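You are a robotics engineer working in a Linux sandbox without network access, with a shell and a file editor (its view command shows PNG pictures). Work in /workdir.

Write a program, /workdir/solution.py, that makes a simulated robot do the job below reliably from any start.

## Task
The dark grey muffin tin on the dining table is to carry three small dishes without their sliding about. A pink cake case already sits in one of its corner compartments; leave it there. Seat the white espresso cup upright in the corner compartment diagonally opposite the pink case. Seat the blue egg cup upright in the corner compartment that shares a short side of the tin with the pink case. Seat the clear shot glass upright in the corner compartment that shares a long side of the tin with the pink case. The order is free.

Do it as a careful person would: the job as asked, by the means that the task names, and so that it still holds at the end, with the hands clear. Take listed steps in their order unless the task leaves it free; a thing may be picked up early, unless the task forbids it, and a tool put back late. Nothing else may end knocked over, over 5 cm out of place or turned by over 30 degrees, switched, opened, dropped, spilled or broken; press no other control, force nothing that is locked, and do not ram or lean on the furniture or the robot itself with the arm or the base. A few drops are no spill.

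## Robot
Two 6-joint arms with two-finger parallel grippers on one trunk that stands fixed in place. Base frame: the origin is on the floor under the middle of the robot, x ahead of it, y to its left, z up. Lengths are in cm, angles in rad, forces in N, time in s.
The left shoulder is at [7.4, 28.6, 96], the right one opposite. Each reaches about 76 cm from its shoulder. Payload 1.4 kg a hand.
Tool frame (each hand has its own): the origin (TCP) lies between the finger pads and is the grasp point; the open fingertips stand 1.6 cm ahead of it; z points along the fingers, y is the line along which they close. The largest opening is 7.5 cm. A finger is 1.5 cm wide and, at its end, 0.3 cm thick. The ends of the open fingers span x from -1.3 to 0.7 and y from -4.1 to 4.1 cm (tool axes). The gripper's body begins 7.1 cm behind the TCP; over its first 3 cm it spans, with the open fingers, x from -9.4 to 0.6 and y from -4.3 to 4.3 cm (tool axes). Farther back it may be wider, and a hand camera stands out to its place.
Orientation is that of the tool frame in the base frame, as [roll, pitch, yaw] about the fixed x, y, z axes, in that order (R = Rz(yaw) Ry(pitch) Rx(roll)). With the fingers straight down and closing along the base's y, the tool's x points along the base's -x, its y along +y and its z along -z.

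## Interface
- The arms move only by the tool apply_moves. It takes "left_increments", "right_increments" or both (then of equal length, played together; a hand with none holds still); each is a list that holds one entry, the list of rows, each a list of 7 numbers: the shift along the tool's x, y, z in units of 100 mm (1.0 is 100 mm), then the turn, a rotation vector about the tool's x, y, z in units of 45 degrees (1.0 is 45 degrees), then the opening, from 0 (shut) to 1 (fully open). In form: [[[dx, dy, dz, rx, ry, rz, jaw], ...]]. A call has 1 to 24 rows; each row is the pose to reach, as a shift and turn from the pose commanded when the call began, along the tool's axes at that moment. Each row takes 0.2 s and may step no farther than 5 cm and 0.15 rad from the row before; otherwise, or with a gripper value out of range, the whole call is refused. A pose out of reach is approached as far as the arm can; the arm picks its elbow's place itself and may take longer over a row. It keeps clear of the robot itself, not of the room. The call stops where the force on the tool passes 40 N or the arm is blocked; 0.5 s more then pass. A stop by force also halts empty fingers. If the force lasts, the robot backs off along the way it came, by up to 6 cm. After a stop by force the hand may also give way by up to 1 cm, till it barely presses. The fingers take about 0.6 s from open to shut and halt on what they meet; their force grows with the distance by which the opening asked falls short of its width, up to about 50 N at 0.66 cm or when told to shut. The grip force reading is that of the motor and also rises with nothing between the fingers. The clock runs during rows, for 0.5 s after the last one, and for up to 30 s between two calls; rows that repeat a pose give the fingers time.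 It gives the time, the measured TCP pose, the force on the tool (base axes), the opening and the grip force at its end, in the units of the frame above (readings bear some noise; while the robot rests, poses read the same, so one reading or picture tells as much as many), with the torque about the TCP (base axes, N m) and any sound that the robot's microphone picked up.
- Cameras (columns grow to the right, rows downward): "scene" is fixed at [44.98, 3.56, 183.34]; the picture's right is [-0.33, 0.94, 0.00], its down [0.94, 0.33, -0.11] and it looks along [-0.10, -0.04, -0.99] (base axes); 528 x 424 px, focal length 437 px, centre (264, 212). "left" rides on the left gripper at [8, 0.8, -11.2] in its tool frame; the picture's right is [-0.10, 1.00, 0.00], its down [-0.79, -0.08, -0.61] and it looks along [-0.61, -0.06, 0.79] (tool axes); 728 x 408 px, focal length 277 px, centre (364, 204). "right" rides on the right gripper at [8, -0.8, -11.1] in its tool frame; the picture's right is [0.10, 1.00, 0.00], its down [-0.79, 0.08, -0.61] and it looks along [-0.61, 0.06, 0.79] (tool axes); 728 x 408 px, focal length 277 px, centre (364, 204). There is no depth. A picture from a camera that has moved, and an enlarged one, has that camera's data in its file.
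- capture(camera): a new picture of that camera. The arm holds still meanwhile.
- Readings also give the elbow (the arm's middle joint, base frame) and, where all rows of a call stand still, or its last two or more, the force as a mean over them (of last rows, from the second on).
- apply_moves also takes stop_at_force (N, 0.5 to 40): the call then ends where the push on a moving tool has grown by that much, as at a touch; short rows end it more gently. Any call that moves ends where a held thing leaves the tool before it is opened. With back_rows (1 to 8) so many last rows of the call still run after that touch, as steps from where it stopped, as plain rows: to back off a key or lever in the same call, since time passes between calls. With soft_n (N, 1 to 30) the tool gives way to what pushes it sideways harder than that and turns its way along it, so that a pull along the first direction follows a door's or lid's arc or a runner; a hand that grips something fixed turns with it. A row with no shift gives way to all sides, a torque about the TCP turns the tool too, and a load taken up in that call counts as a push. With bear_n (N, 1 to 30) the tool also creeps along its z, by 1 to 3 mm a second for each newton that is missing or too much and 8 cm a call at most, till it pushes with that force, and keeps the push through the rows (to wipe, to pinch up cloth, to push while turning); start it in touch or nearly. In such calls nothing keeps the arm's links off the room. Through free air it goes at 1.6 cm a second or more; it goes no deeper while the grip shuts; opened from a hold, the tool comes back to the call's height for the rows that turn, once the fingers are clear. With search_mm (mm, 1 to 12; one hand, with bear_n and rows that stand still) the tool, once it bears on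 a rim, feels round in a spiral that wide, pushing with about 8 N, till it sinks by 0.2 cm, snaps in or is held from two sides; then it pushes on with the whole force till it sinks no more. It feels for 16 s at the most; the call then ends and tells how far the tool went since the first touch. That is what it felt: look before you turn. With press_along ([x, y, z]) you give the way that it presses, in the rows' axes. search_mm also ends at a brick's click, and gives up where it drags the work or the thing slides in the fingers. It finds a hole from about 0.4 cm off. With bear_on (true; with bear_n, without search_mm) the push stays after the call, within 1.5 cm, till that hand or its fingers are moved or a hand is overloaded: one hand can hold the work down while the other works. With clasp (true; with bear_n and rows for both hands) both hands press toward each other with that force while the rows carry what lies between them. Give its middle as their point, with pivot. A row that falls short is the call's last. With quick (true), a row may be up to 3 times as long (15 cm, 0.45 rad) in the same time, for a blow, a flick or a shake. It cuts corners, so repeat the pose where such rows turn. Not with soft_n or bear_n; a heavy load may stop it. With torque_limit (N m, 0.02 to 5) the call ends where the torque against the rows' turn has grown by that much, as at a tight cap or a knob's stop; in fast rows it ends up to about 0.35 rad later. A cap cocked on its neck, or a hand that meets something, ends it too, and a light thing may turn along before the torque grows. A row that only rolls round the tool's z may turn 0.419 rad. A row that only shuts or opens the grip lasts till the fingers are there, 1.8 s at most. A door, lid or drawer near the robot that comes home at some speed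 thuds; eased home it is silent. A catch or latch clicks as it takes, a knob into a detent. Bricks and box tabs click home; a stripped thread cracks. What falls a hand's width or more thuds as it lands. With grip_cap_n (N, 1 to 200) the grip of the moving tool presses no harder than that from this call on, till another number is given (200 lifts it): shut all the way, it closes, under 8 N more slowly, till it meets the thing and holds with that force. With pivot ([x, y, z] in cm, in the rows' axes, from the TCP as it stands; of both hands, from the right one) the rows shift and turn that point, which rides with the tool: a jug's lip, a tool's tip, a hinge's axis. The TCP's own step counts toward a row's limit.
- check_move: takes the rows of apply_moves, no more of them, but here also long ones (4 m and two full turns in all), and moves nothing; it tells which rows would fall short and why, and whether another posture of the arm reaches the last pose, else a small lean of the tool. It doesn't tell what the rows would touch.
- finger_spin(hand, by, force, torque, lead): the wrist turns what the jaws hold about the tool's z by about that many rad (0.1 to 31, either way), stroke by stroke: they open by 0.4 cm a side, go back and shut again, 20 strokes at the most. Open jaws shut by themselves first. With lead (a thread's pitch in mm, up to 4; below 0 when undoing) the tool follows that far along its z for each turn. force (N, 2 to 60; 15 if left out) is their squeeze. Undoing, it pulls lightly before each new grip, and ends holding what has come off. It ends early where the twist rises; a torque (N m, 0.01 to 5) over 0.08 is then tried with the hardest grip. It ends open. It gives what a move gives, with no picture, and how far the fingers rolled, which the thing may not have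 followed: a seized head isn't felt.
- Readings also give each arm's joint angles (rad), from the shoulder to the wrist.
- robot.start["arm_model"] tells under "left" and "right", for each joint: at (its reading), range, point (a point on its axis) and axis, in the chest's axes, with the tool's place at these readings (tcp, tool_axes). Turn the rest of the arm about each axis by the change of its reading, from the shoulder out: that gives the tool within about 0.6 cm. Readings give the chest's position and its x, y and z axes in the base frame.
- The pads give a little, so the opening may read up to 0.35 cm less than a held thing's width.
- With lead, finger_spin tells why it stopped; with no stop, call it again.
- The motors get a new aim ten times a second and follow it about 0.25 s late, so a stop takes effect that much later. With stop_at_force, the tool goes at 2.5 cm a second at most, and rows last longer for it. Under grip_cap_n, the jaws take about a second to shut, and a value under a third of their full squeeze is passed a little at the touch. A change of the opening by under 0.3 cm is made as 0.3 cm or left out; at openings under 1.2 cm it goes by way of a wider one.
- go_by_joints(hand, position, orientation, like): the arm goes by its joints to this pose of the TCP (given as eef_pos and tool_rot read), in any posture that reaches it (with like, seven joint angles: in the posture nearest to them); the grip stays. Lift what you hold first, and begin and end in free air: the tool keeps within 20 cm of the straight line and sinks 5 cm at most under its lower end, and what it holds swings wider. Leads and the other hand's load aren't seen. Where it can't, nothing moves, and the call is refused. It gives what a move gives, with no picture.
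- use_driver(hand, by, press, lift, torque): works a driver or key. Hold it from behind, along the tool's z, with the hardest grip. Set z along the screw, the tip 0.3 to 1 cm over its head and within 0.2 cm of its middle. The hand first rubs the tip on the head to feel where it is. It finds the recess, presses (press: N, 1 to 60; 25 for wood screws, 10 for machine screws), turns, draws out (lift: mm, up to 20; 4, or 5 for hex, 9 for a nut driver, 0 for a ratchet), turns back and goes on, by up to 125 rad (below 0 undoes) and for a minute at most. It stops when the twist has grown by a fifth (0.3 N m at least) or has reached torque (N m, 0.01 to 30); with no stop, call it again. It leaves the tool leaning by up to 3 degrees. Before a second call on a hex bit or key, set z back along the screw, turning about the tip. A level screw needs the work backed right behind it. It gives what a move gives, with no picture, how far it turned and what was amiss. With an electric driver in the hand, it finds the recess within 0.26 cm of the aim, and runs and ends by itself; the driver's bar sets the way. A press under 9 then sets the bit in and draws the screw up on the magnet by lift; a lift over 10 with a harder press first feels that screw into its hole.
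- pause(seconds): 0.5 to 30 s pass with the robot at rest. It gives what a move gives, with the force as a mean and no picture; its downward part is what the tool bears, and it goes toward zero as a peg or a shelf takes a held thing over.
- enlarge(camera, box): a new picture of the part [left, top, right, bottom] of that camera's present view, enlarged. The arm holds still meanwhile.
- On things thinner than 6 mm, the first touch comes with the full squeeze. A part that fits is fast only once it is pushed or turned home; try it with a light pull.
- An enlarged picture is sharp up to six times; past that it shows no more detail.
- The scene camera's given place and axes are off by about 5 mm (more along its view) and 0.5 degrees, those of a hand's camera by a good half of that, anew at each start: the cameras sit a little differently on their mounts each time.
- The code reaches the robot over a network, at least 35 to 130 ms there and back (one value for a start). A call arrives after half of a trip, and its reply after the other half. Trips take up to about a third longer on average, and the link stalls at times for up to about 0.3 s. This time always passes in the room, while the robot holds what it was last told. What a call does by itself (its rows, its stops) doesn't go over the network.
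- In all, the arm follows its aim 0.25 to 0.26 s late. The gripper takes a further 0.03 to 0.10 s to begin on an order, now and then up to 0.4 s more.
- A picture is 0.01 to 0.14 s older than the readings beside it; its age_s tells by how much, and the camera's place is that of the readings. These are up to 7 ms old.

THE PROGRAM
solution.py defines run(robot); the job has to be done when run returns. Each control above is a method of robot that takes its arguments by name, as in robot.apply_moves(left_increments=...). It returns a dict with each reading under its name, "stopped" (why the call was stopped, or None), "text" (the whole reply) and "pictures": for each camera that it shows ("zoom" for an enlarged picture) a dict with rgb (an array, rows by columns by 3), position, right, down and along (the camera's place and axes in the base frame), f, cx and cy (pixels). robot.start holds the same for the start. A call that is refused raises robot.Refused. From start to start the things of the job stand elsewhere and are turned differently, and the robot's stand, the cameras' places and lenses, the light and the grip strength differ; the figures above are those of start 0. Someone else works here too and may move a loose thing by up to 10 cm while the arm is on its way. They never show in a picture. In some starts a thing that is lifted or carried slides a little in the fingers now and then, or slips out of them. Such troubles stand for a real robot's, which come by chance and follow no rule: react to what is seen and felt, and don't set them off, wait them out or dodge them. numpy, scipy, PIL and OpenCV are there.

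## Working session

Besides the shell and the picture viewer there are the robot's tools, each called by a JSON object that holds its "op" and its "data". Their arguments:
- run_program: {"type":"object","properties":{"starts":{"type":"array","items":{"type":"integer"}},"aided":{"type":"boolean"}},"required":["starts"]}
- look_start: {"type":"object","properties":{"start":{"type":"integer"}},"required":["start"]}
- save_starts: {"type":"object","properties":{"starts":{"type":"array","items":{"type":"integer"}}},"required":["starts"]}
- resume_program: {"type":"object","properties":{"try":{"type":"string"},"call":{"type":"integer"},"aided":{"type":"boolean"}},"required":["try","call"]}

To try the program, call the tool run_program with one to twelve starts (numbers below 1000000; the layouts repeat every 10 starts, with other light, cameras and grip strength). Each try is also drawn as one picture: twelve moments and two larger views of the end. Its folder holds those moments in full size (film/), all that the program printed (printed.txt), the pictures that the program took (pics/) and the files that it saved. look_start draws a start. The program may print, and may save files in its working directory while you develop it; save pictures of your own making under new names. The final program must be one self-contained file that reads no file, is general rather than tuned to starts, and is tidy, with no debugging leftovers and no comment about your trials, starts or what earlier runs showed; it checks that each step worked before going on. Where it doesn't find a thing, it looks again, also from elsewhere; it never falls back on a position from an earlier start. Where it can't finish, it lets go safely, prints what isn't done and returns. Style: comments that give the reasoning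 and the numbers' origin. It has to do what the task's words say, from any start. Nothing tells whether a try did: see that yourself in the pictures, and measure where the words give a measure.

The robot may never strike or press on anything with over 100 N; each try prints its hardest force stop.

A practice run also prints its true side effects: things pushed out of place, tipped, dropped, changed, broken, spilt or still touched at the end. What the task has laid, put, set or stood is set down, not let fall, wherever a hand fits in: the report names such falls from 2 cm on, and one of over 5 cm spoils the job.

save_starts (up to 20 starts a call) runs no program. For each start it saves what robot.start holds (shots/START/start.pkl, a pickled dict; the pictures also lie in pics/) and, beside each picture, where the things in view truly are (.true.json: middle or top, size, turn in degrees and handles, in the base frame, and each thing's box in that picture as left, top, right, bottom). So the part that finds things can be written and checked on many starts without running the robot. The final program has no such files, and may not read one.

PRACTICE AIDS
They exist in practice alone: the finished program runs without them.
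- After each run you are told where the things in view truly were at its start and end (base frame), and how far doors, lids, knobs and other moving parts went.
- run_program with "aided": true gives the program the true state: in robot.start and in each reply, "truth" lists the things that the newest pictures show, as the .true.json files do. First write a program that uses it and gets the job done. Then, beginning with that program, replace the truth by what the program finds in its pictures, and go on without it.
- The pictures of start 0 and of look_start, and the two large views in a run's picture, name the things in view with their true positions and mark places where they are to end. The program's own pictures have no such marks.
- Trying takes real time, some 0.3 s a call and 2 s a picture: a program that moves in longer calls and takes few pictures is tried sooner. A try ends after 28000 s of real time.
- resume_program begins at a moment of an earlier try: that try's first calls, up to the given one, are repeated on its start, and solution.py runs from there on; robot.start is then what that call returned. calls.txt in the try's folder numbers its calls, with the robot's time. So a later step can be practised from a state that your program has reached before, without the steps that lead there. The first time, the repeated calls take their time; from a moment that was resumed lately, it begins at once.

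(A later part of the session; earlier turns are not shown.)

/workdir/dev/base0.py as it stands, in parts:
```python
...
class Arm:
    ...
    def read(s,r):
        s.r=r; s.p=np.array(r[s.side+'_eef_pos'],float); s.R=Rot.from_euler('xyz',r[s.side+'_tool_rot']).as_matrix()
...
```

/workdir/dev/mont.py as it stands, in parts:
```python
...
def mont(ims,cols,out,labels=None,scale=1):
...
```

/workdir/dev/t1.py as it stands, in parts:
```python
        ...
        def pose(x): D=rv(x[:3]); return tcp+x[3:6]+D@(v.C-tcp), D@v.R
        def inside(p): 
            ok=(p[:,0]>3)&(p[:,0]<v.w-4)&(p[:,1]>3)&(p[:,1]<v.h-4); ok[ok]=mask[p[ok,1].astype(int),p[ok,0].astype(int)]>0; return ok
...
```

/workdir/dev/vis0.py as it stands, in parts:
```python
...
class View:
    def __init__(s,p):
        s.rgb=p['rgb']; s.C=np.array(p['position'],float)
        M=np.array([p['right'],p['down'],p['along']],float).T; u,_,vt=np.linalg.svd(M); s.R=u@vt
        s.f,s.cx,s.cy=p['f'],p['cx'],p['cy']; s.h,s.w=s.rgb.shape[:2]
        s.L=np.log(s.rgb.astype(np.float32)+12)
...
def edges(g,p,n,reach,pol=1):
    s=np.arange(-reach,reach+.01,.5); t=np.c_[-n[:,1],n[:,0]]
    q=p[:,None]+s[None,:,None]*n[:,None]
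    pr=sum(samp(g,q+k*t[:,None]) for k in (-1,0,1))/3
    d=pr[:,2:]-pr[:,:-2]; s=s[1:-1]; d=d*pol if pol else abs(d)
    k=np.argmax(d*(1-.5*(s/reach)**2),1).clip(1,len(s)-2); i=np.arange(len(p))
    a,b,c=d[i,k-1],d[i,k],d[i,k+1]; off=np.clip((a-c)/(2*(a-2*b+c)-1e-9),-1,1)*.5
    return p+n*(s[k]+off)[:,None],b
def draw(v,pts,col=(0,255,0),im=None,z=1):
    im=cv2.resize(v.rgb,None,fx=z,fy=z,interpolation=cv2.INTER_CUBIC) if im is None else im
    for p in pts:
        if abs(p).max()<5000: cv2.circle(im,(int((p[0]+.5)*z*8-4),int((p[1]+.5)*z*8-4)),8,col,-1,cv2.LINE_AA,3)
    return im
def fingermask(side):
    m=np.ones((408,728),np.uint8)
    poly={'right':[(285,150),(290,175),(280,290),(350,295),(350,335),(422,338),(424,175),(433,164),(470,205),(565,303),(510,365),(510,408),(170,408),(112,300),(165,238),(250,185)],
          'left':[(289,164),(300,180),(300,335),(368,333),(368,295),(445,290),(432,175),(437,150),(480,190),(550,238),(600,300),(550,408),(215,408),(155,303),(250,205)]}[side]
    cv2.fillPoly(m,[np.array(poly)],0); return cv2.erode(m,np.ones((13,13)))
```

View /workdir/v/a.png

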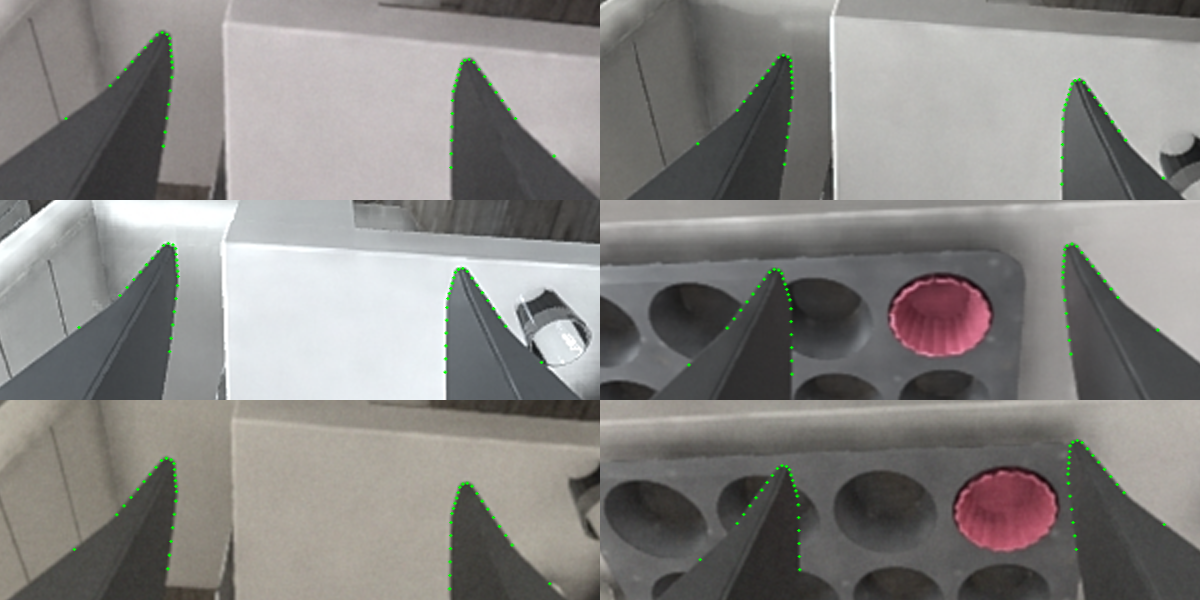

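```bash
cd /workdir; df -h . | tail -1; mkdir -p dev/parts; cat > dev/parts/10_head.py <<'EOF'
"""Seat an espresso cup, a shot glass and an egg cup in three corners of a muffin tin.

The overhead camera tells roughly where things are. The arms' readings are off by degrees and
by up to a centimetre, so all fine work is steered by the hand's camera: known shapes are fitted
to the edges in its pictures. The fingertips tell where that camera sits on the hand, the tin's
compartments tell how the hand lies in the room, and a dish's outline tells where the dish is.
Lengths are in cm, angles in rad, and places in the base frame unless said otherwise.
"""
from dataclasses import dataclass

import cv2
import numpy as np
from scipy.ndimage import map_coordinates
from scipy.spatial.transform import Rotation

UP = np.array([0.0, 0.0, 1.0])
DEG = np.pi / 180

# The furniture and the tin. The compartments' radius is measured in hand camera pictures.
TABLE_Z = 76.0
TIN_TOP_Z = TABLE_Z + 3.35
TIN_FLOOR_Z = TABLE_Z + 0.45
TIN_HALF = np.array([17.5, 13.25])      # half of the long and of the short side
WELL_PITCH = np.array([8.0, 8.3])       # along the long and the short side
WELL_RADIUS = 3.49
WELLS = [(i, j) for i in (-1.5, -0.5, 0.5, 1.5) for j in (-1, 0, 1)]    # in pitches
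PINK_WELL = (1.5, 1)                    # the tin's axes are chosen to point at the pink case


@dataclass(frozen=True)
class Dish:
    """A dish as a solid of revolution, measured in enlarged pictures."""
    name: str
    profile: tuple      # (radius, height) from the foot up to the rim
    bore: float         # inner radius of the rim
    bite: float         # how far below the rim the fingertips reach
    well: tuple         # the compartment that it belongs in

    @property
    def radius(self):
        return self.profile[-1][0]

    @property
    def height(self):
        return self.profile[-1][1]


CUP = Dish("espresso cup", ((1.8, 0.0), (2.7, 1.4), (2.97, 5.5)), 2.72, 1.6, (-1.5, -1))
GLASS = Dish("shot glass", ((1.75, 0.0), (2.2, 5.5)), 2.0, 1.9, (-1.5, 1))
EGG_CUP = Dish("egg cup", ((2.0, 0.0), (2.0, 0.4), (0.7, 1.0), (0.7, 1.7), (1.9, 2.7), (2.25, 4.8)),
               2.0, 1.5, (1.5, -1))
DISHES = (CUP, GLASS, EGG_CUP)

# Outline of one fully open finger as its camera sees it (tool frame): along the outer side to
# the tip and back along the inner side. Mean of fits to pictures with many camera mounts.
FINGER_OUTLINE = np.array([(0.75, 5.19, -3.3), (0.70, 4.41, -1.31), (0.52, 4.03, 1.67),
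                           (0.53, 3.75, 1.52), (-0.52, 3.75, 1.53), (-1.97, 3.75, -0.11)])
FULL_GAP = 7.5


def turn(rotvec):
    return Rotation.from_rotvec(rotvec).as_matrix()


def rotvec_of(matrix):
    return Rotation.from_matrix(matrix).as_rotvec()


def unit(v):
    return v / (np.linalg.norm(v, axis=-1, keepdims=True) + 1e-12)


def norm(v):
    return float(np.linalg.norm(v))


def heading(angle):
    return np.stack([np.cos(angle), np.sin(angle), np.zeros_like(angle)], -1)


def lean_of(axis):
    """Angle between a direction and the vertical."""
    return float(np.arccos(np.clip(axis[2], -1, 1)))


EOF
cat > dev/parts/20_vision.py <<'EOF'
# ------------------------------------------------------------------ pictures and edge fitting

class View:
    """A picture with its camera's place and axes (columns: right, down, along)."""

    def __init__(self, picture):
        self.rgb = picture["rgb"]
        self.place = np.array(picture["position"], float)
        axes = np.array([picture["right"], picture["down"], picture["along"]], float).T
        self.axes = Rotation.from_matrix(axes).as_matrix()
        self.f = picture["f"]
        self.centre = np.array([picture["cx"], picture["cy"]]) - 0.5    # pixel middles count
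        self.size = np.array(self.rgb.shape[1::-1])
        # In logarithms an edge is as strong in dim light as in bright; the 15 damps dark grain.
        self.log = cv2.GaussianBlur(np.log(self.rgb.astype(np.float32) + 15), (0, 0), 0.9)
        self.free = np.zeros(self.rgb.shape[:2], np.uint8)      # where edges may be trusted
        self.free[3:-3, 3:-3] = 1
        self._fields = {}

    def project(self, points):
        d = (points - self.place) @ self.axes
        return d[..., :2] / np.maximum(d[..., 2:], 1e-3) * self.f + self.centre

    def on_plane(self, pixel, z):
        ray = self.axes @ np.append((np.asarray(pixel) - self.centre) / self.f, 1)
        return self.place + ray * (z - self.place[2]) / ray[2]

    def scale(self, point):
        """Pixels per cm at a point."""
        return self.f / ((point - self.place) @ self.axes[:, 2])

    def hide(self, points, margin):
        """Blank out what a convex body with these points covers, and a margin in pixels."""
        hull = cv2.convexHull(np.clip(self.project(points), -5000, 5000).astype(np.int32))
        cv2.fillConvexPoly(self.free, hull, 0)
        cv2.polylines(self.free, [hull], True, 0, 2 * margin + 1)
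        self._fields = {}

    def pick(self, image, pixels):
        at = np.clip(np.rint(pixels), 0, self.size - 1).astype(np.intp)
        return image[at[..., 1], at[..., 0]]

    def shows(self, points):
        return self.pick(self.free, self.project(points)) > 0

    def colour(self, points):
        """Logarithms of red, green and blue at these points."""
        return self.pick(self.log, self.project(points))

    def normals(self, points, tangents):
        along = self.project(points + 0.01 * tangents) - self.project(points)
        return unit(along[..., ::-1] * (1, -1))

    def field(self, blur):
        """Thinned edges as doubled-angle vectors, spread by `blur` pixels.

        Doubling the angle makes light-to-dark and dark-to-light alike, and lets grain and
        texture cancel out. Faint edges count nearly as much as strong ones: a white cup on a
        light table must not lose against the tin beside it.
        """
        if not self._fields:
            gx, gy = (cv2.Sobel(self.log, -1, *order) / 8 for order in ((1, 0), (0, 1)))
            cos2, sin2 = (gx * gx - gy * gy).mean(2), (2 * gx * gy).mean(2)
            power = np.hypot(cos2, sin2)
            angle = np.arctan2(sin2, cos2) / 2
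            dx, dy = (np.int16(2e4 * np.sqrt(power) * f(angle)) for f in (np.cos, np.sin))
            thin = cv2.Canny(dx, dy, 60, 120, L2gradient=True) > 0
            weight = thin * self.free / (power + 0.008 ** 2)    # half weight at 0.8 % a pixel
            self._fields[0] = np.dstack([cos2 * weight, sin2 * weight]).astype(np.float32)
        if blur not in self._fields:
            spread = cv2.GaussianBlur(self._fields[0], (0, 0), blur) * (2.5 * blur)
            self._fields[blur] = spread / np.maximum(np.linalg.norm(spread, axis=2), 1)[..., None]
        return self._fields[blur]

    def support(self, points, normals, blur):
        """For each point, about 1 if an edge with that normal runs through it, else about 0."""
        seen = self.pick(self.field(blur), self.project(points))
        nx, ny = normals[..., 0], normals[..., 1]
        return seen[..., 0] * (nx * nx - ny * ny) + seen[..., 1] * (2 * nx * ny)

    def edge_offsets(self, pixels, normals, reach):
        """How far along its normal each pixel is from an edge, and that edge's contrast."""
        steps = np.arange(-reach - 1, reach + 1.01, 0.5)
        side = normals[:, ::-1] * (1, -1)
        at = (pixels[:, None, None] + steps[:, None, None] * normals[:, None, None]
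              + np.array([-1.5, 0, 1.5])[:, None] * side[:, None, None])
        cut = np.stack([map_coordinates(self.log[..., c], [at[..., 1], at[..., 0]], order=1,
                                        mode="nearest").mean(2) for c in range(3)], -1)
        slope = np.sqrt(((cut[:, 2:] - cut[:, :-2]) ** 2).mean(2))
        before, here, after = slope[:, :-2], slope[:, 1:-1], slope[:, 2:]
        steps = steps[2:-2]
        merit = ((here >= before) & (here > after)) * np.sqrt(here) * np.exp(-(steps / reach) ** 2)
        row, best = np.arange(len(pixels)), merit.argmax(1)
        a, b, c = before[row, best], here[row, best], after[row, best]
        vertex = np.clip((a - c) / (2 * (a - 2 * b + c) - 1e-9), -0.5, 0.5)
        return steps[best] + 0.5 * vertex, b * (merit[row, best] > 0)


@dataclass
class Fit:
    """A rigid motion about a pivot that brings a contour onto the edges of a picture."""
    pivot: np.ndarray
    motion: np.ndarray          # rotation vector, then shift
    score: float = 0.0          # share of the visible contour that lies on an edge
    count: int = 0              # visible contour points

    @property
    def rotation(self):
        return turn(self.motion[:3])

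    def apply(self, points):
        return (points - self.pivot) @ self.rotation.T + self.pivot + self.motion[3:]

    def undo(self, points):
        return (points - self.pivot - self.motion[3:]) @ self.rotation + self.pivot


def fit_contour(view, contour, pivot, spread, blurs=(5, 3, 3, 2, 2, 1.3, 1.3), tries=4000):
    """Find the motion that lays a body's contour on the picture's edges.

    contour(eye) gives points and tangents of the unmoved body as seen from `eye`. spread holds
    the standard deviations expected of the six numbers of the motion. A random search that
    narrows down on its best guesses comes first, as nearest-edge steps alone would catch on
    the wrong one of two close edges.
    """
    spread = np.array(spread, float)
    rng = np.random.default_rng(0)
    fit = Fit(np.array(pivot, float), np.zeros(6))
    guesses = rng.normal(size=(tries, 6)) * spread
    for blur in blurs:
        points, tangents = contour(fit.undo(view.place))
        normals = view.normals(fit.apply(points), tangents @ fit.rotation.T)
        count = max(view.shows(fit.apply(points)).sum(), 20)
        moved = (points - pivot) @ turn(guesses[:, :3]).transpose(0, 2, 1)
        moved += pivot + guesses[:, None, 3:]
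        merit = view.support(moved, normals, blur).sum(1) / count
        merit -= 0.004 * ((guesses / spread) ** 2).sum(1)
        best = guesses[np.argsort(-merit)[:30]]
        fit.motion = best[0]
        # Breed from the best, with steps as wide and as slanted as they lie apart.
        a, b, c = (best[rng.integers(len(best), size=600)] for _ in range(3))
        guesses = np.vstack([best, a + 0.6 * (b - c) + 0.02 * spread * rng.normal(size=(600, 6))])
    return refine_contour(view, contour, fit, spread)


def refine_contour(view, contour, fit, spread):
    """Pull a fit onto the nearest edges, to a fraction of a pixel, and score it."""
    for reach in (3, 2.5, 2, 2, 2, 2):
        points, tangents = contour(fit.undo(view.place))
        shown = view.shows(fit.apply(points))
        points, tangents = points[shown], tangents[shown] @ fit.rotation.T
        if len(points) < 12:
            return Fit(fit.pivot, fit.motion)
        pixels = view.project(fit.apply(points))
        normals = view.normals(fit.apply(points), tangents)
        offset, contrast = view.edge_offsets(pixels, normals, reach)
        nudged = [view.project(Fit(fit.pivot, fit.motion + 1e-4 * e).apply(points))
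                  for e in np.eye(6)]
        slopes = np.stack([((p - pixels) * normals).sum(1) / 1e-4 for p in nudged], 1)
        # Faint and far edges count less. Neighbours err alike, so each is worth only 1 pixel.
        weight = contrast ** 2 / (contrast ** 2 + 0.01 ** 2) / (1 + (3 * offset / reach) ** 2)
        fit.motion = fit.motion + np.linalg.solve(
            slopes.T @ (weight[:, None] * slopes) + np.diag(spread ** -2.0),
            slopes.T @ (weight * offset) - fit.motion / spread ** 2)
    fit.score = float(view.support(fit.apply(points), normals, 1.3).mean())
    fit.count = len(points)
    return fit


# ------------------------------------------------------------------------------------ shapes

def ring(radius, count):
    """Points and tangents of a level circle round the origin."""
    angles = np.arange(count) * 2 * np.pi / count
    return radius * heading(angles), heading(angles + np.pi / 2)


def segment(a, b, count):
    share = (np.arange(count)[:, None] + 0.5) / count
    return a + share * (b - a), np.tile(unit(b - a), (count, 1))


def joined(parts):
    return tuple(np.concatenate(column) for column in zip(*parts))


def finger_contour(_eye):
    return joined(segment(a * side, b * side, count)
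                  for side in ((1, 1, 1), (1, -1, 1))
                  for a, b, count in zip(FINGER_OUTLINE, FINGER_OUTLINE[1:], (6, 10, 2, 8, 8)))


@dataclass
class Tin:
    centre: np.ndarray          # of its top
    axes: np.ndarray            # rows: along the long and the short side, toward the pink case

    def well(self, index):
        return self.centre + (WELL_PITCH * index) @ self.axes

    def rims(self, wells):
        points, tangents = ring(WELL_RADIUS, 28)
        return joined((points + self.well(index), tangents) for index in wells)

    def outline(self):
        """The four sides, less the rounded corners."""
        ends = [((s, -0.8), (s, 0.8)) for s in (-1, 1)] + [((-0.85, s), (0.85, s)) for s in (-1, 1)]
        return joined(segment(*(self.centre + (TIN_HALF * end) @ self.axes for end in pair), 20)
                      for pair in ends)

    def distance(self, points):
        """How far points are outside the tin, seen from above; below 0 inside."""
        beyond = np.abs((points - self.centre) @ self.axes.T) - TIN_HALF
        return np.linalg.norm(np.maximum(beyond, 0), axis=-1) + np.minimum(beyond.max(-1), 0)


@dataclass
class Pose:
    """Where a dish is: the middle of its rim, and its axis from the foot to the rim."""
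    dish: Dish
    rim: np.ndarray
    axis: np.ndarray

    @property
    def foot(self):
        return self.rim - self.dish.height * self.axis

    def frame(self):
        across = unit(np.cross(self.axis, (0.6, 0.8, 0) if abs(self.axis[2]) > 0.7 else UP))
        return np.stack([across, np.cross(self.axis, across), self.axis], 1)

    def moved(self, fit):
        return Pose(self.dish, fit.apply(self.rim), fit.rotation @ self.axis)

    def hull(self):
        points = [ring(r, 16)[0] + h * UP for r, h in self.dish.profile]
        return np.concatenate(points) @ self.frame().T + self.foot

    def contour(self, eye):
        """The rim's two circles and the silhouette, as far as they are seen from `eye`."""
        frame = self.frame()
        eye = (eye - self.foot) @ frame
        radii, heights = np.array(self.dish.profile).T
        flare = np.diff(radii) / np.diff(heights)
        # Each band of the wall is a cone. It faces the eye where the eye's offset along the
        # radius exceeds the radius that the cone would have at the eye's height.
        at_eye = radii[:-1] + flare * (eye[2] - heights[:-1])
        outward, tangents = ring(1.0, 48)
        facing = np.vstack([np.full(48, eye[2] < 0), outward @ eye > at_eye[:, None],
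                            np.full(48, eye[2] > heights[-1])])
        parts = []
        for k, (r, h) in enumerate(self.dish.profile):
            edge = facing[k] != facing[k + 1] if k < len(flare) else facing[k] | facing[k + 1]
            parts.append((r * outward[edge] + h * UP, tangents[edge]))
        for k in np.flatnonzero(np.abs(at_eye) < norm(eye[:2])):
            count = int(np.ceil(3 * (heights[k + 1] - heights[k])))
            for side in (-1, 1):
                out = heading(np.arctan2(eye[1], eye[0])
                              + side * np.arccos(at_eye[k] / norm(eye[:2])))
                parts.append(segment(radii[k] * out + heights[k] * UP,
                                     radii[k + 1] * out + heights[k + 1] * UP, count))
        points, along = joined(parts)
        ray = points[:, None] + np.linspace(0.3, 7, 24)[:, None] * unit(eye - points)[:, None]
        wall = np.interp(ray[..., 2], heights, radii, left=0, right=0)
        clear = (np.linalg.norm(ray[..., :2], axis=2) > wall - 0.03).all(1)
        parts = [(points[clear], along[clear])]
        if eye[2] > heights[-1]:
            parts.append((self.dish.bore * outward + heights[-1] * UP, tangents))
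        points, along = joined(parts)
        return points @ frame.T + self.foot, along @ frame.T


EOF
cat dev/parts/10_head.py dev/parts/20_vision.py > dev/lib.py
cat > dev/t5.py <<'EOF'
import sys,pickle,time,dataclasses; sys.path.insert(0,'dev')
from lib import *; from mont import mont
from scipy.optimize import least_squares
import vis0
L=pickle.load(open('runs/004_start0/log.pkl','rb'))
st=pickle.load(open('shots/0/start.pkl','rb')); MNT={}
for side in('left','right'):
    v=View(st['pictures'][side]); R=Rotation.from_euler('xyz',st[side+'_tool_rot']).as_matrix(); MNT[side]=(R.T@(v.place-st[side+'_eef_pos']),R.T@v.axes)
tin=Tin(np.array([49,-5,TIN_TOP_Z]),np.array([[0,1,0],[-1,0,0.]]))
TR={'espresso cup':(CUP,[48.4,-28.3]),'shot glass':(GLASS,[36.9,-27]),'egg cup':(EGG_CUP,[51.1,31.4])}
P=[(t,s,p) for t,s,r in L for c,p in r['pictures'].items()]
obs={}; ims=[]
for k,(tag,side,p) in enumerate(P):
    if not tag.endswith(' z'): continue
    v=View(P[k-1][2]); z=View(p); v.free&=vis0.fingermask(side); R=v.axes@MNT[side][1].T; tcp=v.place-R@MNT[side][0]
    t=time.time()
    if side=='right' or 't10' in tag:
        f=fit_contour(v,lambda e:tin.rims([w for w in WELLS if w!=PINK_WELL]),tcp,[.05]*3+[.7]*3); D=R.T@f.rotation.T@R; dp=f.undo(tcp)-tcp
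        print(tag,'tin %.2f %d'%(f.score,f.count),np.degrees(rotvec_of(D)).round(1),dp.round(2),'%.2fs'%(time.time()-t))
    for w in (v,z): w.place=tcp+dp+R@D@MNT[side][0]; w.axes=R@D@MNT[side][1]
    d,xy=TR[tag.split(' t')[0]]; pose=Pose(d,np.array([*xy,76+d.height]),UP)
    for w in (v,z):
        t=time.time(); f=fit_contour(w,pose.contour,pose.rim,[.01]*3+[.6]*3); print('    ',f'{f.score:.2f} {f.count}',f.motion[3:].round(2),np.degrees(f.motion[:3]).round(1),'%.2fs'%(time.time()-t))
    obs.setdefault(d,[]).append((z,pose.moved(f)))
    ims.append(vis0.draw(z,z.project(pose.moved(f).contour(z.place)[0]))[:,160:568])
pickle.dump(obs,open('dev/obs.pkl','wb'))
mont(ims,4,'v/a.png',scale=.85)
EOF
python3 dev/t5.py
```

```text
/dev/vda        252G  1.6G   80G   2% /
espresso cup t10 b9 z tin 0.87 242 [-2.4 -2.6 -0.5] [0.51 0.19 0.2 ] 0.26s
     0.88 141 [-0.26 -0.05  0.48] [ 0.5 -0.  -0. ] 0.07s
     0.73 141 [-0.33 -0.06  0.55] [ 0.4 -0.1  0. ] 0.12s
espresso cup t35 b9 z tin 0.86 240 [-2.  -2.5 -0.7] [0.29 0.25 0.86] 0.20s
     0.81 153 [-0.21 -0.01  0.21] [ 0.1 -0.3 -0. ] 0.07s
     0.63 153 [-0.16  0.    0.18] [ 0.  -0.6 -0. ] 0.12s
espresso cup t35 b4 z tin 0.83 204 [-1.9 -2.5 -0.7] [0.26 0.19 0.88] 0.20s
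     0.68 153 [-0.11  0.02  0.12] [-0.  0. -0.] 0.07s
     0.58 153 [-0.12  0.08  0.15] [-0.9 -0.3 -0. ] 0.12s
espresso cup t50 b4 z tin 0.79 203 [-1.8 -2.4 -0.9] [0.03 0.2  1.19] 0.19s
     0.66 153 [ 0.09 -0.04  0.06] [ 0.2  1.1 -0. ] 0.07s
     0.55 147 [-0.1   0.07  0.15] [-1.2  0.2 -0. ] 0.12s
shot glass t10 b9 z tin 0.86 202 [-2.2 -2.7 -0.4] [0.48 0.42 0.3 ] 0.19s
     0.66 149 [-0.02 -0.    0.25] [-0.  -0.9 -0. ] 0.07s
     0.65 149 [-0.11 -0.02  0.39] [-0.1 -1.3 -0. ] 0.11s
shot glass t35 b9 z tin 0.78 271 [-1.9 -2.6 -0.8] [0.34 0.46 0.87] 0.19s
     0.63 151 [0.45 0.02 0.  ] [-0.1 -0.9 -0. ] 0.07s
     0.58 151 [-0.05 -0.03  0.25] [ 0.4 -1.  -0. ] 0.12s
shot glass t35 b4 z tin 0.77 248 [-2.  -2.5 -0.8] [0.24 0.42 0.95] 0.20s
     0.61 151 [0.45 0.02 0.04] [-0.3 -0.7 -0. ] 0.08s
     0.58 151 [-0.04 -0.04  0.22] [ 0.2 -0.9 -0. ] 0.12s
egg cup t10 b9 z tin 0.83 78 [-0.8 -3.6  3.4] [0.43 0.07 0.29] 0.19s
     0.82 159 [ 0.02 -0.06 -0.01] [-0.3 -0.  -0. ] 0.08s
     0.76 159 [-0.03 -0.06  0.09] [-0.1 -0.2 -0. ] 0.13s
     0.66 176 [ 0.36  0.05 -1.  ] [0.  0.2 0. ] 0.13s
     0.68 174 [ 0.25  0.05 -0.86] [-0.  -0.1 -0. ] 0.14s
     0.59 187 [ 0.39 -0.   -0.9 ] [-0.   0.2  0. ] 0.14s
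     0.66 186 [ 0.29 -0.   -0.84] [-0. -0. -0.] 0.14s
     0.65 185 [ 0.57 -0.01 -1.23] [-0.4  0.1  0. ] 0.15s
     0.61 179 [ 0.47 -0.   -1.2 ] [0.5 0.3 0. ] 0.14s
```

View /workdir/v/a.png

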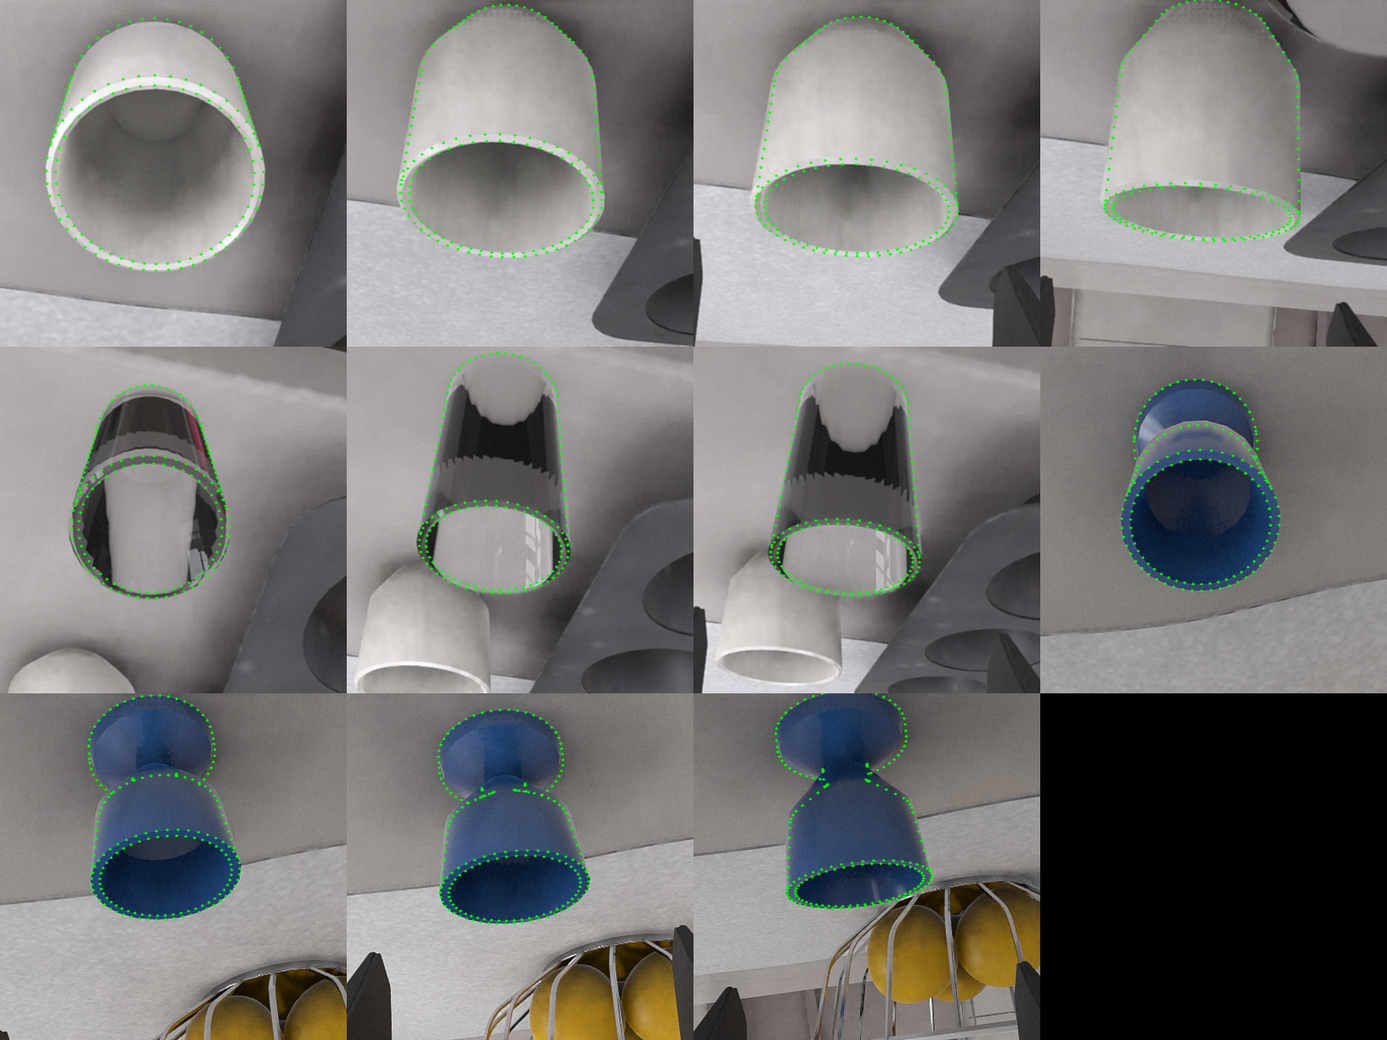

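```bash
cd /workdir; cat > dev/t6.py <<'EOF'
import sys,pickle,dataclasses; sys.path.insert(0,'dev')
from lib import *; from mont import mont
import vis0
from scipy.spatial import cKDTree
obs=pickle.load(open('dev/obs.pkl','rb')); ims=[]
TR={'espresso cup':[48.4,-28.3],'shot glass':[36.9,-27],'egg cup':[51.1,31.4]}
for d0,O in obs.items():
    true=np.array([*TR[d0.name],76+d0.height]); n=len(d0.profile)
    def mk(a):
        pr=np.array(d0.profile,float); pr[:,0]=a[:n]; pr[1:-1,1]=a[n+1:]
        return dataclasses.replace(d0,profile=tuple(map(tuple,pr)),bore=a[n])
    a=np.r_[np.array(d0.profile)[:,0],d0.bore,np.array(d0.profile)[1:-1,1]]; na=len(a); a0=a.copy()
    x=np.r_[a,np.ravel([np.r_[p.rim-true,0,0] for z,p in O])]
    def pose(x,k): t=x[na+5*k:na+5*k+5]; return Pose(mk(x[:na]),true+t[:3],unit(np.r_[t[3:],1]))
    sig=np.r_[[.3]*na,np.ravel([[.06 if (d0.name!='egg cup' or k==0) else 1]*3+[.006]*2 for k in range(len(O))])]
    x0=np.r_[a0,np.zeros(5*len(O))]
    for it in range(30):
        reach=7 if it<10 else 4 if it<20 else 3
        H=np.diag(sig**-2.); g=-(x-x0)/sig**2
        for k,(z,_) in enumerate(O):
            X,T=pose(x,k).contour(z.place); ok=z.shows(X); X,T=X[ok],T[ok]; p=z.project(X); nn=z.normals(X,T); off,c=z.edge_offsets(p,nn,reach)
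            J=np.zeros((len(X),len(x)))
            for j in list(range(na))+list(range(na+5*k,na+5*k+5)):
                y=x.copy(); y[j]+=1e-4; X2=pose(y,k).contour(z.place)[0]; dist,i=cKDTree(X2).query(X); J[:,j]=((z.project(X2[i])-p)*nn).sum(1)/1e-4*(dist<3e-3)
            w=c**2/(c**2+.006**2)/(1+(2*off/reach)**2)*.3
            H+=J.T@(w[:,None]*J); g+=J.T@(w*off)
        x=x+np.linalg.solve(H,g)
    d=mk(x[:na]); print(d0.name,np.round(d.profile,2).tolist(),round(d.bore,2)); print(np.round(x[na:].reshape(-1,5),2))
    for k,(z,_) in enumerate(O):
        if k in (0,2): ims.append(vis0.draw(z,z.project(pose(x,k).contour(z.place)[0]))[:,160:568])
mont(ims,3,'v/a.png')
EOF
python3 dev/t6.py
```

```text
espresso cup [[1.81, 0.0], [2.8, 1.5], [3.08, 5.5]] 2.77
[[ 0.04  0.01  0.03  0.   -0.  ]
 [ 0.03  0.    0.05  0.01 -0.  ]
 [ 0.03  0.01  0.05  0.01 -0.  ]
 [ 0.04  0.02  0.07  0.01  0.  ]]
shot glass [[1.67, 0.0], [2.27, 5.5]] 2.04
[[ 0.05 -0.02  0.13  0.01 -0.  ]
 [ 0.12 -0.02  0.12  0.    0.  ]
 [ 0.1  -0.03  0.15 -0.    0.  ]]
egg cup [[1.98, 0.0], [1.87, 0.4], [0.74, 1.22], [0.91, 1.44], [1.99, 2.61], [2.26, 4.8]] 2.01
[[ 0.   -0.06  0.03  0.    0.  ]
 [ 0.24  0.05 -0.86  0.    0.  ]
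 [ 0.29  0.   -0.84  0.   -0.  ]
 [ 0.55 -0.02 -1.22  0.   -0.  ]]
```

View /workdir/v/a.png

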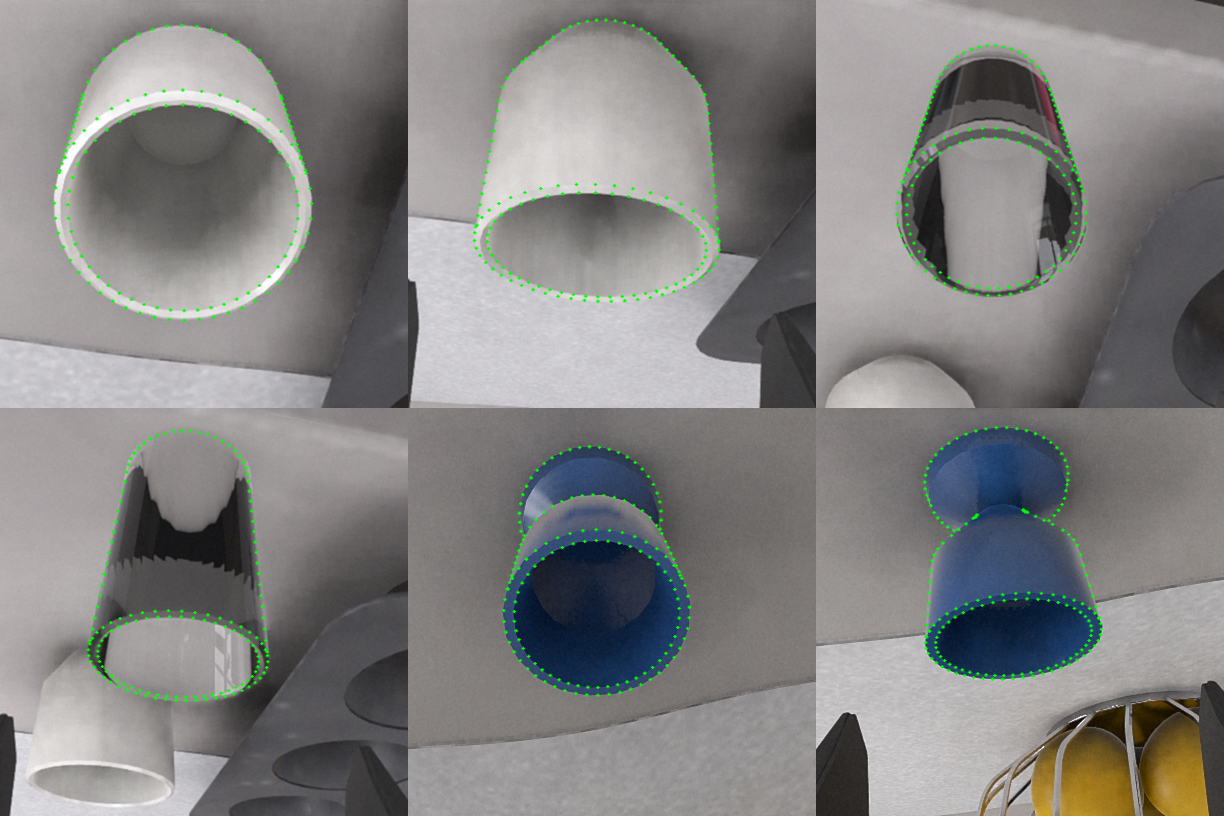

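```bash
cd /workdir; python3 - <<'EOF'
s=open('dev/parts/10_head.py').read()
a=s.index('CUP = Dish('); b=s.index('DISHES =')
s=s[:a]+'''CUP = Dish("espresso cup", ((1.8, 0), (2.8, 1.5), (3.08, 5.5)), 2.78, 1.6, (-1.5, -1))
GLASS = Dish("shot glass", ((1.7, 0), (2.28, 5.5)), 2.05, 1.9, (-1.5, 1))
EGG_CUP = Dish("egg cup", ((1.98, 0), (1.88, 0.4), (0.75, 1.2), (0.9, 1.45), (2.0, 2.6),
                           (2.27, 4.8)), 2.01, 1.5, (1.5, -1))
'''+s[b:]
open('dev/parts/10_head.py','w').write(s)
EOF
cat > dev/parts/30_scene.py <<'EOF'
# -------------------------------------------------------------------- the overhead camera

GRID_STEP = 0.3     # about a pixel of the overhead camera
GRID = np.stack(np.meshgrid(np.arange(20, 85, GRID_STEP), np.arange(-62, 62, GRID_STEP),
                            indexing="ij"), -1)     # all of the table that the arms can reach


def at_height(xy, z):
    return np.concatenate([xy[..., :2], np.full(xy.shape[:-1] + (1,), float(z))], -1)


def circle_map(view, radius, z):
    """For each grid place, how well a level circle there lies on edges of the picture."""
    centres = at_height(GRID, z)
    points, tangents = ring(radius, 24)
    normals = view.normals(points + centres.mean((0, 1)), tangents)
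    return np.mean([view.support(centres + p, n, 1.3) for p, n in zip(points, normals)], 0)


def peaks(scores, count, apart):
    """Grid indices of the best scores, `apart` cm from each other at least."""
    scores = scores.copy()
    for _ in range(count):
        index = np.unravel_index(scores.argmax(), scores.shape)
        yield index
        scores[np.linalg.norm(GRID - GRID[index], axis=2) < apart] = -np.inf


def pink_share(view, centre):
    """Share of a compartment's opening that is pink: red beats green there by 60 % or more,
    and on nothing else in the room by over 35 %."""
    seen = view.colour(np.concatenate([ring(r, 16)[0] for r in (1.0, 1.8, 2.6)]) + centre)
    return float(np.mean(seen[:, 0] - seen[:, 1] > 0.45))


def find_tin(view):
    """The tin, from its lattice of twelve circles, and the pink case. None if not seen.

    The tin's size in the picture also tells how high the camera truly is; view is set right.
    """
    circles = circle_map(view, WELL_RADIUS, TIN_TOP_Z).astype(np.float32)
    yaws = np.arange(0, 180, 3) * DEG
    lattices = np.zeros((len(yaws),) + circles.shape, np.float32)
    for lattice, yaw in zip(lattices, yaws):
        for dx, dy, _ in (WELL_PITCH * WELLS) @ heading(yaw + np.array([0, np.pi / 2])) / GRID_STEP:
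            lattice += cv2.warpAffine(circles, np.array([[1, 0, -dy], [0, 1, -dx]]),
                                      circles.shape[::-1])
    found = []
    for index in peaks(lattices.max(0), 3, 4.0):    # a lattice also fits one pitch aside
        yaw = yaws[lattices[:, index[0], index[1]].argmax()]
        tin = Tin(at_height(GRID[index], TIN_TOP_Z), heading(yaw + np.array([0, np.pi / 2])))
        contour = joined([tin.rims(WELLS), tin.outline()])
        fit = fit_contour(view, lambda _eye: contour, tin.centre,
                          (1e-4, 1e-4, 0.02, 0.4, 0.4, 1.5), blurs=(2, 1.3), tries=600)
        found.append((fit.score, fit, tin))
    score, fit, tin = max(found, key=lambda entry: entry[0])
    if score < 0.4:
        return None
    tin = Tin(at_height(fit.apply(tin.centre), TIN_TOP_Z), unit(at_height(tin.axes @ fit.rotation.T, 0)))
    view.place = view.place - fit.motion[5] * UP
    flips = [Tin(tin.centre, tin.axes * [[a], [b]]) for a in (1, -1) for b in (1, -1)]
    tin = max(flips, key=lambda flip: pink_share(view, flip.well(PINK_WELL)))
    return tin if pink_share(view, tin.well(PINK_WELL)) > 0.4 else None


EOF
cat dev/parts/{10,20,30}_*.py > dev/lib.py
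cat > dev/t7.py <<'EOF'
import sys,pickle,json,time; sys.path.insert(0,'dev')
from lib import *
for s in range(40):
    st=pickle.load(open(f'shots/{s}/start.pkl','rb')); v=View(st['pictures']['scene']); z0=v.place[2]
    T={t['name']:t for t in json.load(open(f'shots/{s}/pics/000_scene.true.json'))['things'] if 'centre' in t}
    t=time.time(); tin=find_tin(v)
    if tin is None: print(s,'none'); continue
    e=tin.centre[:2]-T['muffin tin']['centre'][:2]
    o=f"{s} {time.time()-t:.1f}s {e.round(1)} {np.degrees(np.arctan2(*tin.axes[0,:2])):.1f} dz {v.place[2]-z0:.1f} |"
    for d in DISHES:
        m=(circle_map(v,d.radius,TABLE_Z+d.height)+circle_map(v,d.bore,TABLE_Z+d.height))/2
        m[tin.distance(at_height(GRID,0))<1]=-1
        if d.name not in T: continue
        pk=list(peaks(m,8,2)); ds=[norm(GRID[i]-e-T[d.name]['centre'][:2]) for i in pk]; k=int(np.argmin(ds))
        o+=f" {d.name[:3]} #{k} d{ds[k]:.1f} s{m[pk[k]]:.2f}/{m[pk[1 if k==0 else 0]]:.2f}"
    print(o)
EOF
python3 dev/t7.py
```

```text
0 0.5s [-0.   0.1] -0.2 dz 1.3 | esp #0 d0.2 s0.85/0.60 sho #1 d0.7 s0.79/0.85 egg #0 d0.2 s0.89/0.80
1 0.4s [-2. -1.] 0.0 dz 1.2 | esp #0 d0.2 s0.83/0.51 sho #1 d0.4 s0.73/0.75 egg #0 d0.3 s0.79/0.74
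2 none
3 0.4s [ 0.6 -0.3] 0.3 dz -0.1 | esp #0 d0.1 s0.94/0.63 sho #1 d0.4 s0.74/0.79 egg #0 d0.1 s0.79/0.76
4 none
5 0.4s [ 0.1 -0.5] 0.1 dz 1.5 | esp #0 d0.4 s0.93/0.56 sho #2 d0.5 s0.74/0.78 egg #0 d0.0 s0.84/0.77
6 0.4s [0.4 1.4] -0.0 dz 0.5 | esp #0 d0.2 s0.80/0.59 sho #1 d0.6 s0.72/0.82 egg #0 d0.1 s0.85/0.80
7 0.4s [-0.3 -0.2] 0.1 dz 0.3 | esp #0 d0.1 s0.97/0.63 sho #1 d0.4 s0.86/0.88 egg #0 d0.3 s0.90/0.84
8 0.5s [-0.3 -0.3] -0.4 dz -0.2 | esp #0 d0.4 s0.92/0.73 sho #1 d0.5 s0.78/0.81 egg #0 d0.4 s0.83/0.83
9 0.4s [-0.4 -1. ] -0.1 dz 0.0 | esp #0 d0.2 s0.96/0.67 sho #1 d0.5 s0.84/0.87 egg #1 d0.2 s0.84/0.84
10 0.4s [ 0.2 -0.7] 0.3 dz 1.2 | esp #0 d0.3 s0.81/0.60 sho #1 d0.5 s0.82/0.91 egg #0 d0.2 s0.90/0.82
11 0.5s [ 0.7 -0.9] 0.3 dz 0.5 | esp #0 d0.4 s0.94/0.73 sho #2 d0.3 s0.74/0.81 egg #0 d0.1 s0.81/0.74
12 none
13 0.5s [-0.  0.] -0.1 dz 0.6 | esp #0 d0.1 s0.84/0.67 sho #1 d0.3 s0.81/0.81 egg #0 d0.1 s0.89/0.82
14 0.5s [ 0.1 -0.1] -0.3 dz 1.0 | esp #0 d0.3 s0.85/0.62 sho #1 d0.3 s0.86/0.88 egg #0 d0.3 s0.90/0.87
15 0.5s [ 0.2 -0.1] 0.0 dz -0.6 | esp #0 d0.2 s0.95/0.63 sho #1 d0.3 s0.77/0.77 egg #1 d0.3 s0.77/0.77
16 0.5s [0.7 0.8] -0.2 dz 0.0 | esp #0 d0.2 s0.84/0.45 sho #1 d0.5 s0.72/0.76 egg #1 d0.2 s0.73/0.74
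17 0.5s [-0.2 -2.1] 0.1 dz 0.6 | esp #0 d0.2 s0.91/0.64 sho #1 d0.4 s0.78/0.87 egg #0 d0.2 s0.85/0.79
18 none
19 0.4s [-0.2  0.2] -0.0 dz 1.5 | esp #0 d0.2 s0.75/0.62 sho #1 d0.5 s0.80/0.89 egg #0 d0.1 s0.89/0.81
20 0.5s [-0.3  0.1] -0.1 dz 0.8 | esp #0 d0.2 s0.80/0.62 sho #1 d0.6 s0.79/0.87 egg #0 d0.2 s0.87/0.79
21 none
22 0.5s [0.1 0.3] -0.7 dz 1.7 | esp #0 d0.4 s0.81/0.63 sho #0 d0.3 s0.86/0.85 egg #0 d0.4 s0.88/0.87
23 0.5s [1.1 0.3] 0.0 dz 0.1 | esp #0 d0.1 s0.87/0.49 sho #2 d0.5 s0.63/0.81 egg #0 d0.1 s0.87/0.74
24 none
25 0.5s [-1.3 -0.2] 0.1 dz 0.6 | esp #0 d0.1 s0.88/0.53 sho #3 d0.4 s0.56/0.81 egg #0 d0.3 s0.85/0.70
26 0.5s [ 0.6 -0.5] -0.5 dz 0.6 | esp #0 d0.4 s0.95/0.48 sho #1 d0.5 s0.76/0.80 egg #0 d0.2 s0.85/0.77
27 0.5s [-0.5 -0. ] 0.0 dz 0.7 | esp #0 d0.1 s0.94/0.64 sho #1 d0.4 s0.81/0.88 egg #0 d0.1 s0.88/0.84
28 0.5s [-0.   0.6] 0.6 dz 0.6 | esp #0 d0.1 s0.85/0.68 sho #1 d0.8 s0.79/0.87 egg #0 d0.4 s0.90/0.80
29 0.5s [-0.4  0. ] 0.3 dz 0.4 | esp #0 d0.1 s0.88/0.54 sho #0 d0.4 s0.78/0.75 egg #1 d0.3 s0.79/0.80
30 0.5s [ 0.  -0.4] -0.0 dz 1.2 | esp #0 d0.1 s0.84/0.66 sho #1 d0.2 s0.78/0.87 egg #0 d0.3 s0.87/0.80
31 0.5s [-0.5 -0.3] 0.0 dz 1.3 | esp #0 d0.0 s0.93/0.54 sho #1 d0.2 s0.78/0.83 egg #0 d0.1 s0.84/0.81
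32 0.5s [-0.9 -0.3] -0.4 dz 0.3 | esp #0 d0.1 s0.87/0.61 sho #1 d0.3 s0.82/0.87 egg #0 d0.4 s0.86/0.84
33 none
34 none
35 none
36 0.5s [0.2 0.1] -0.4 dz 0.6 | esp #0 d0.4 s0.88/0.71 sho #2 d0.4 s0.77/0.84 egg #0 d0.1 s0.87/0.83
37 0.5s [ 0.8 -0.9] -0.1 dz 0.2 | esp #0 d0.1 s0.95/0.69 sho #1 d0.2 s0.80/0.80 egg #0 d0.1 s0.82/0.81
38 0.5s [0.1 1.2] 0.3 dz 1.2 | esp #0 d0.1 s0.82/0.70 sho #1 d0.5 s0.83/0.86 egg #0 d0.3 s0.91/0.82
39 0.5s [0.6 0.5] -0.3 dz 1.5 | esp #0 d0.3 s0.94/0.72 sho #0 d0.4 s0.83/0.81 egg #1 d0.3 s0.84/0.86
```

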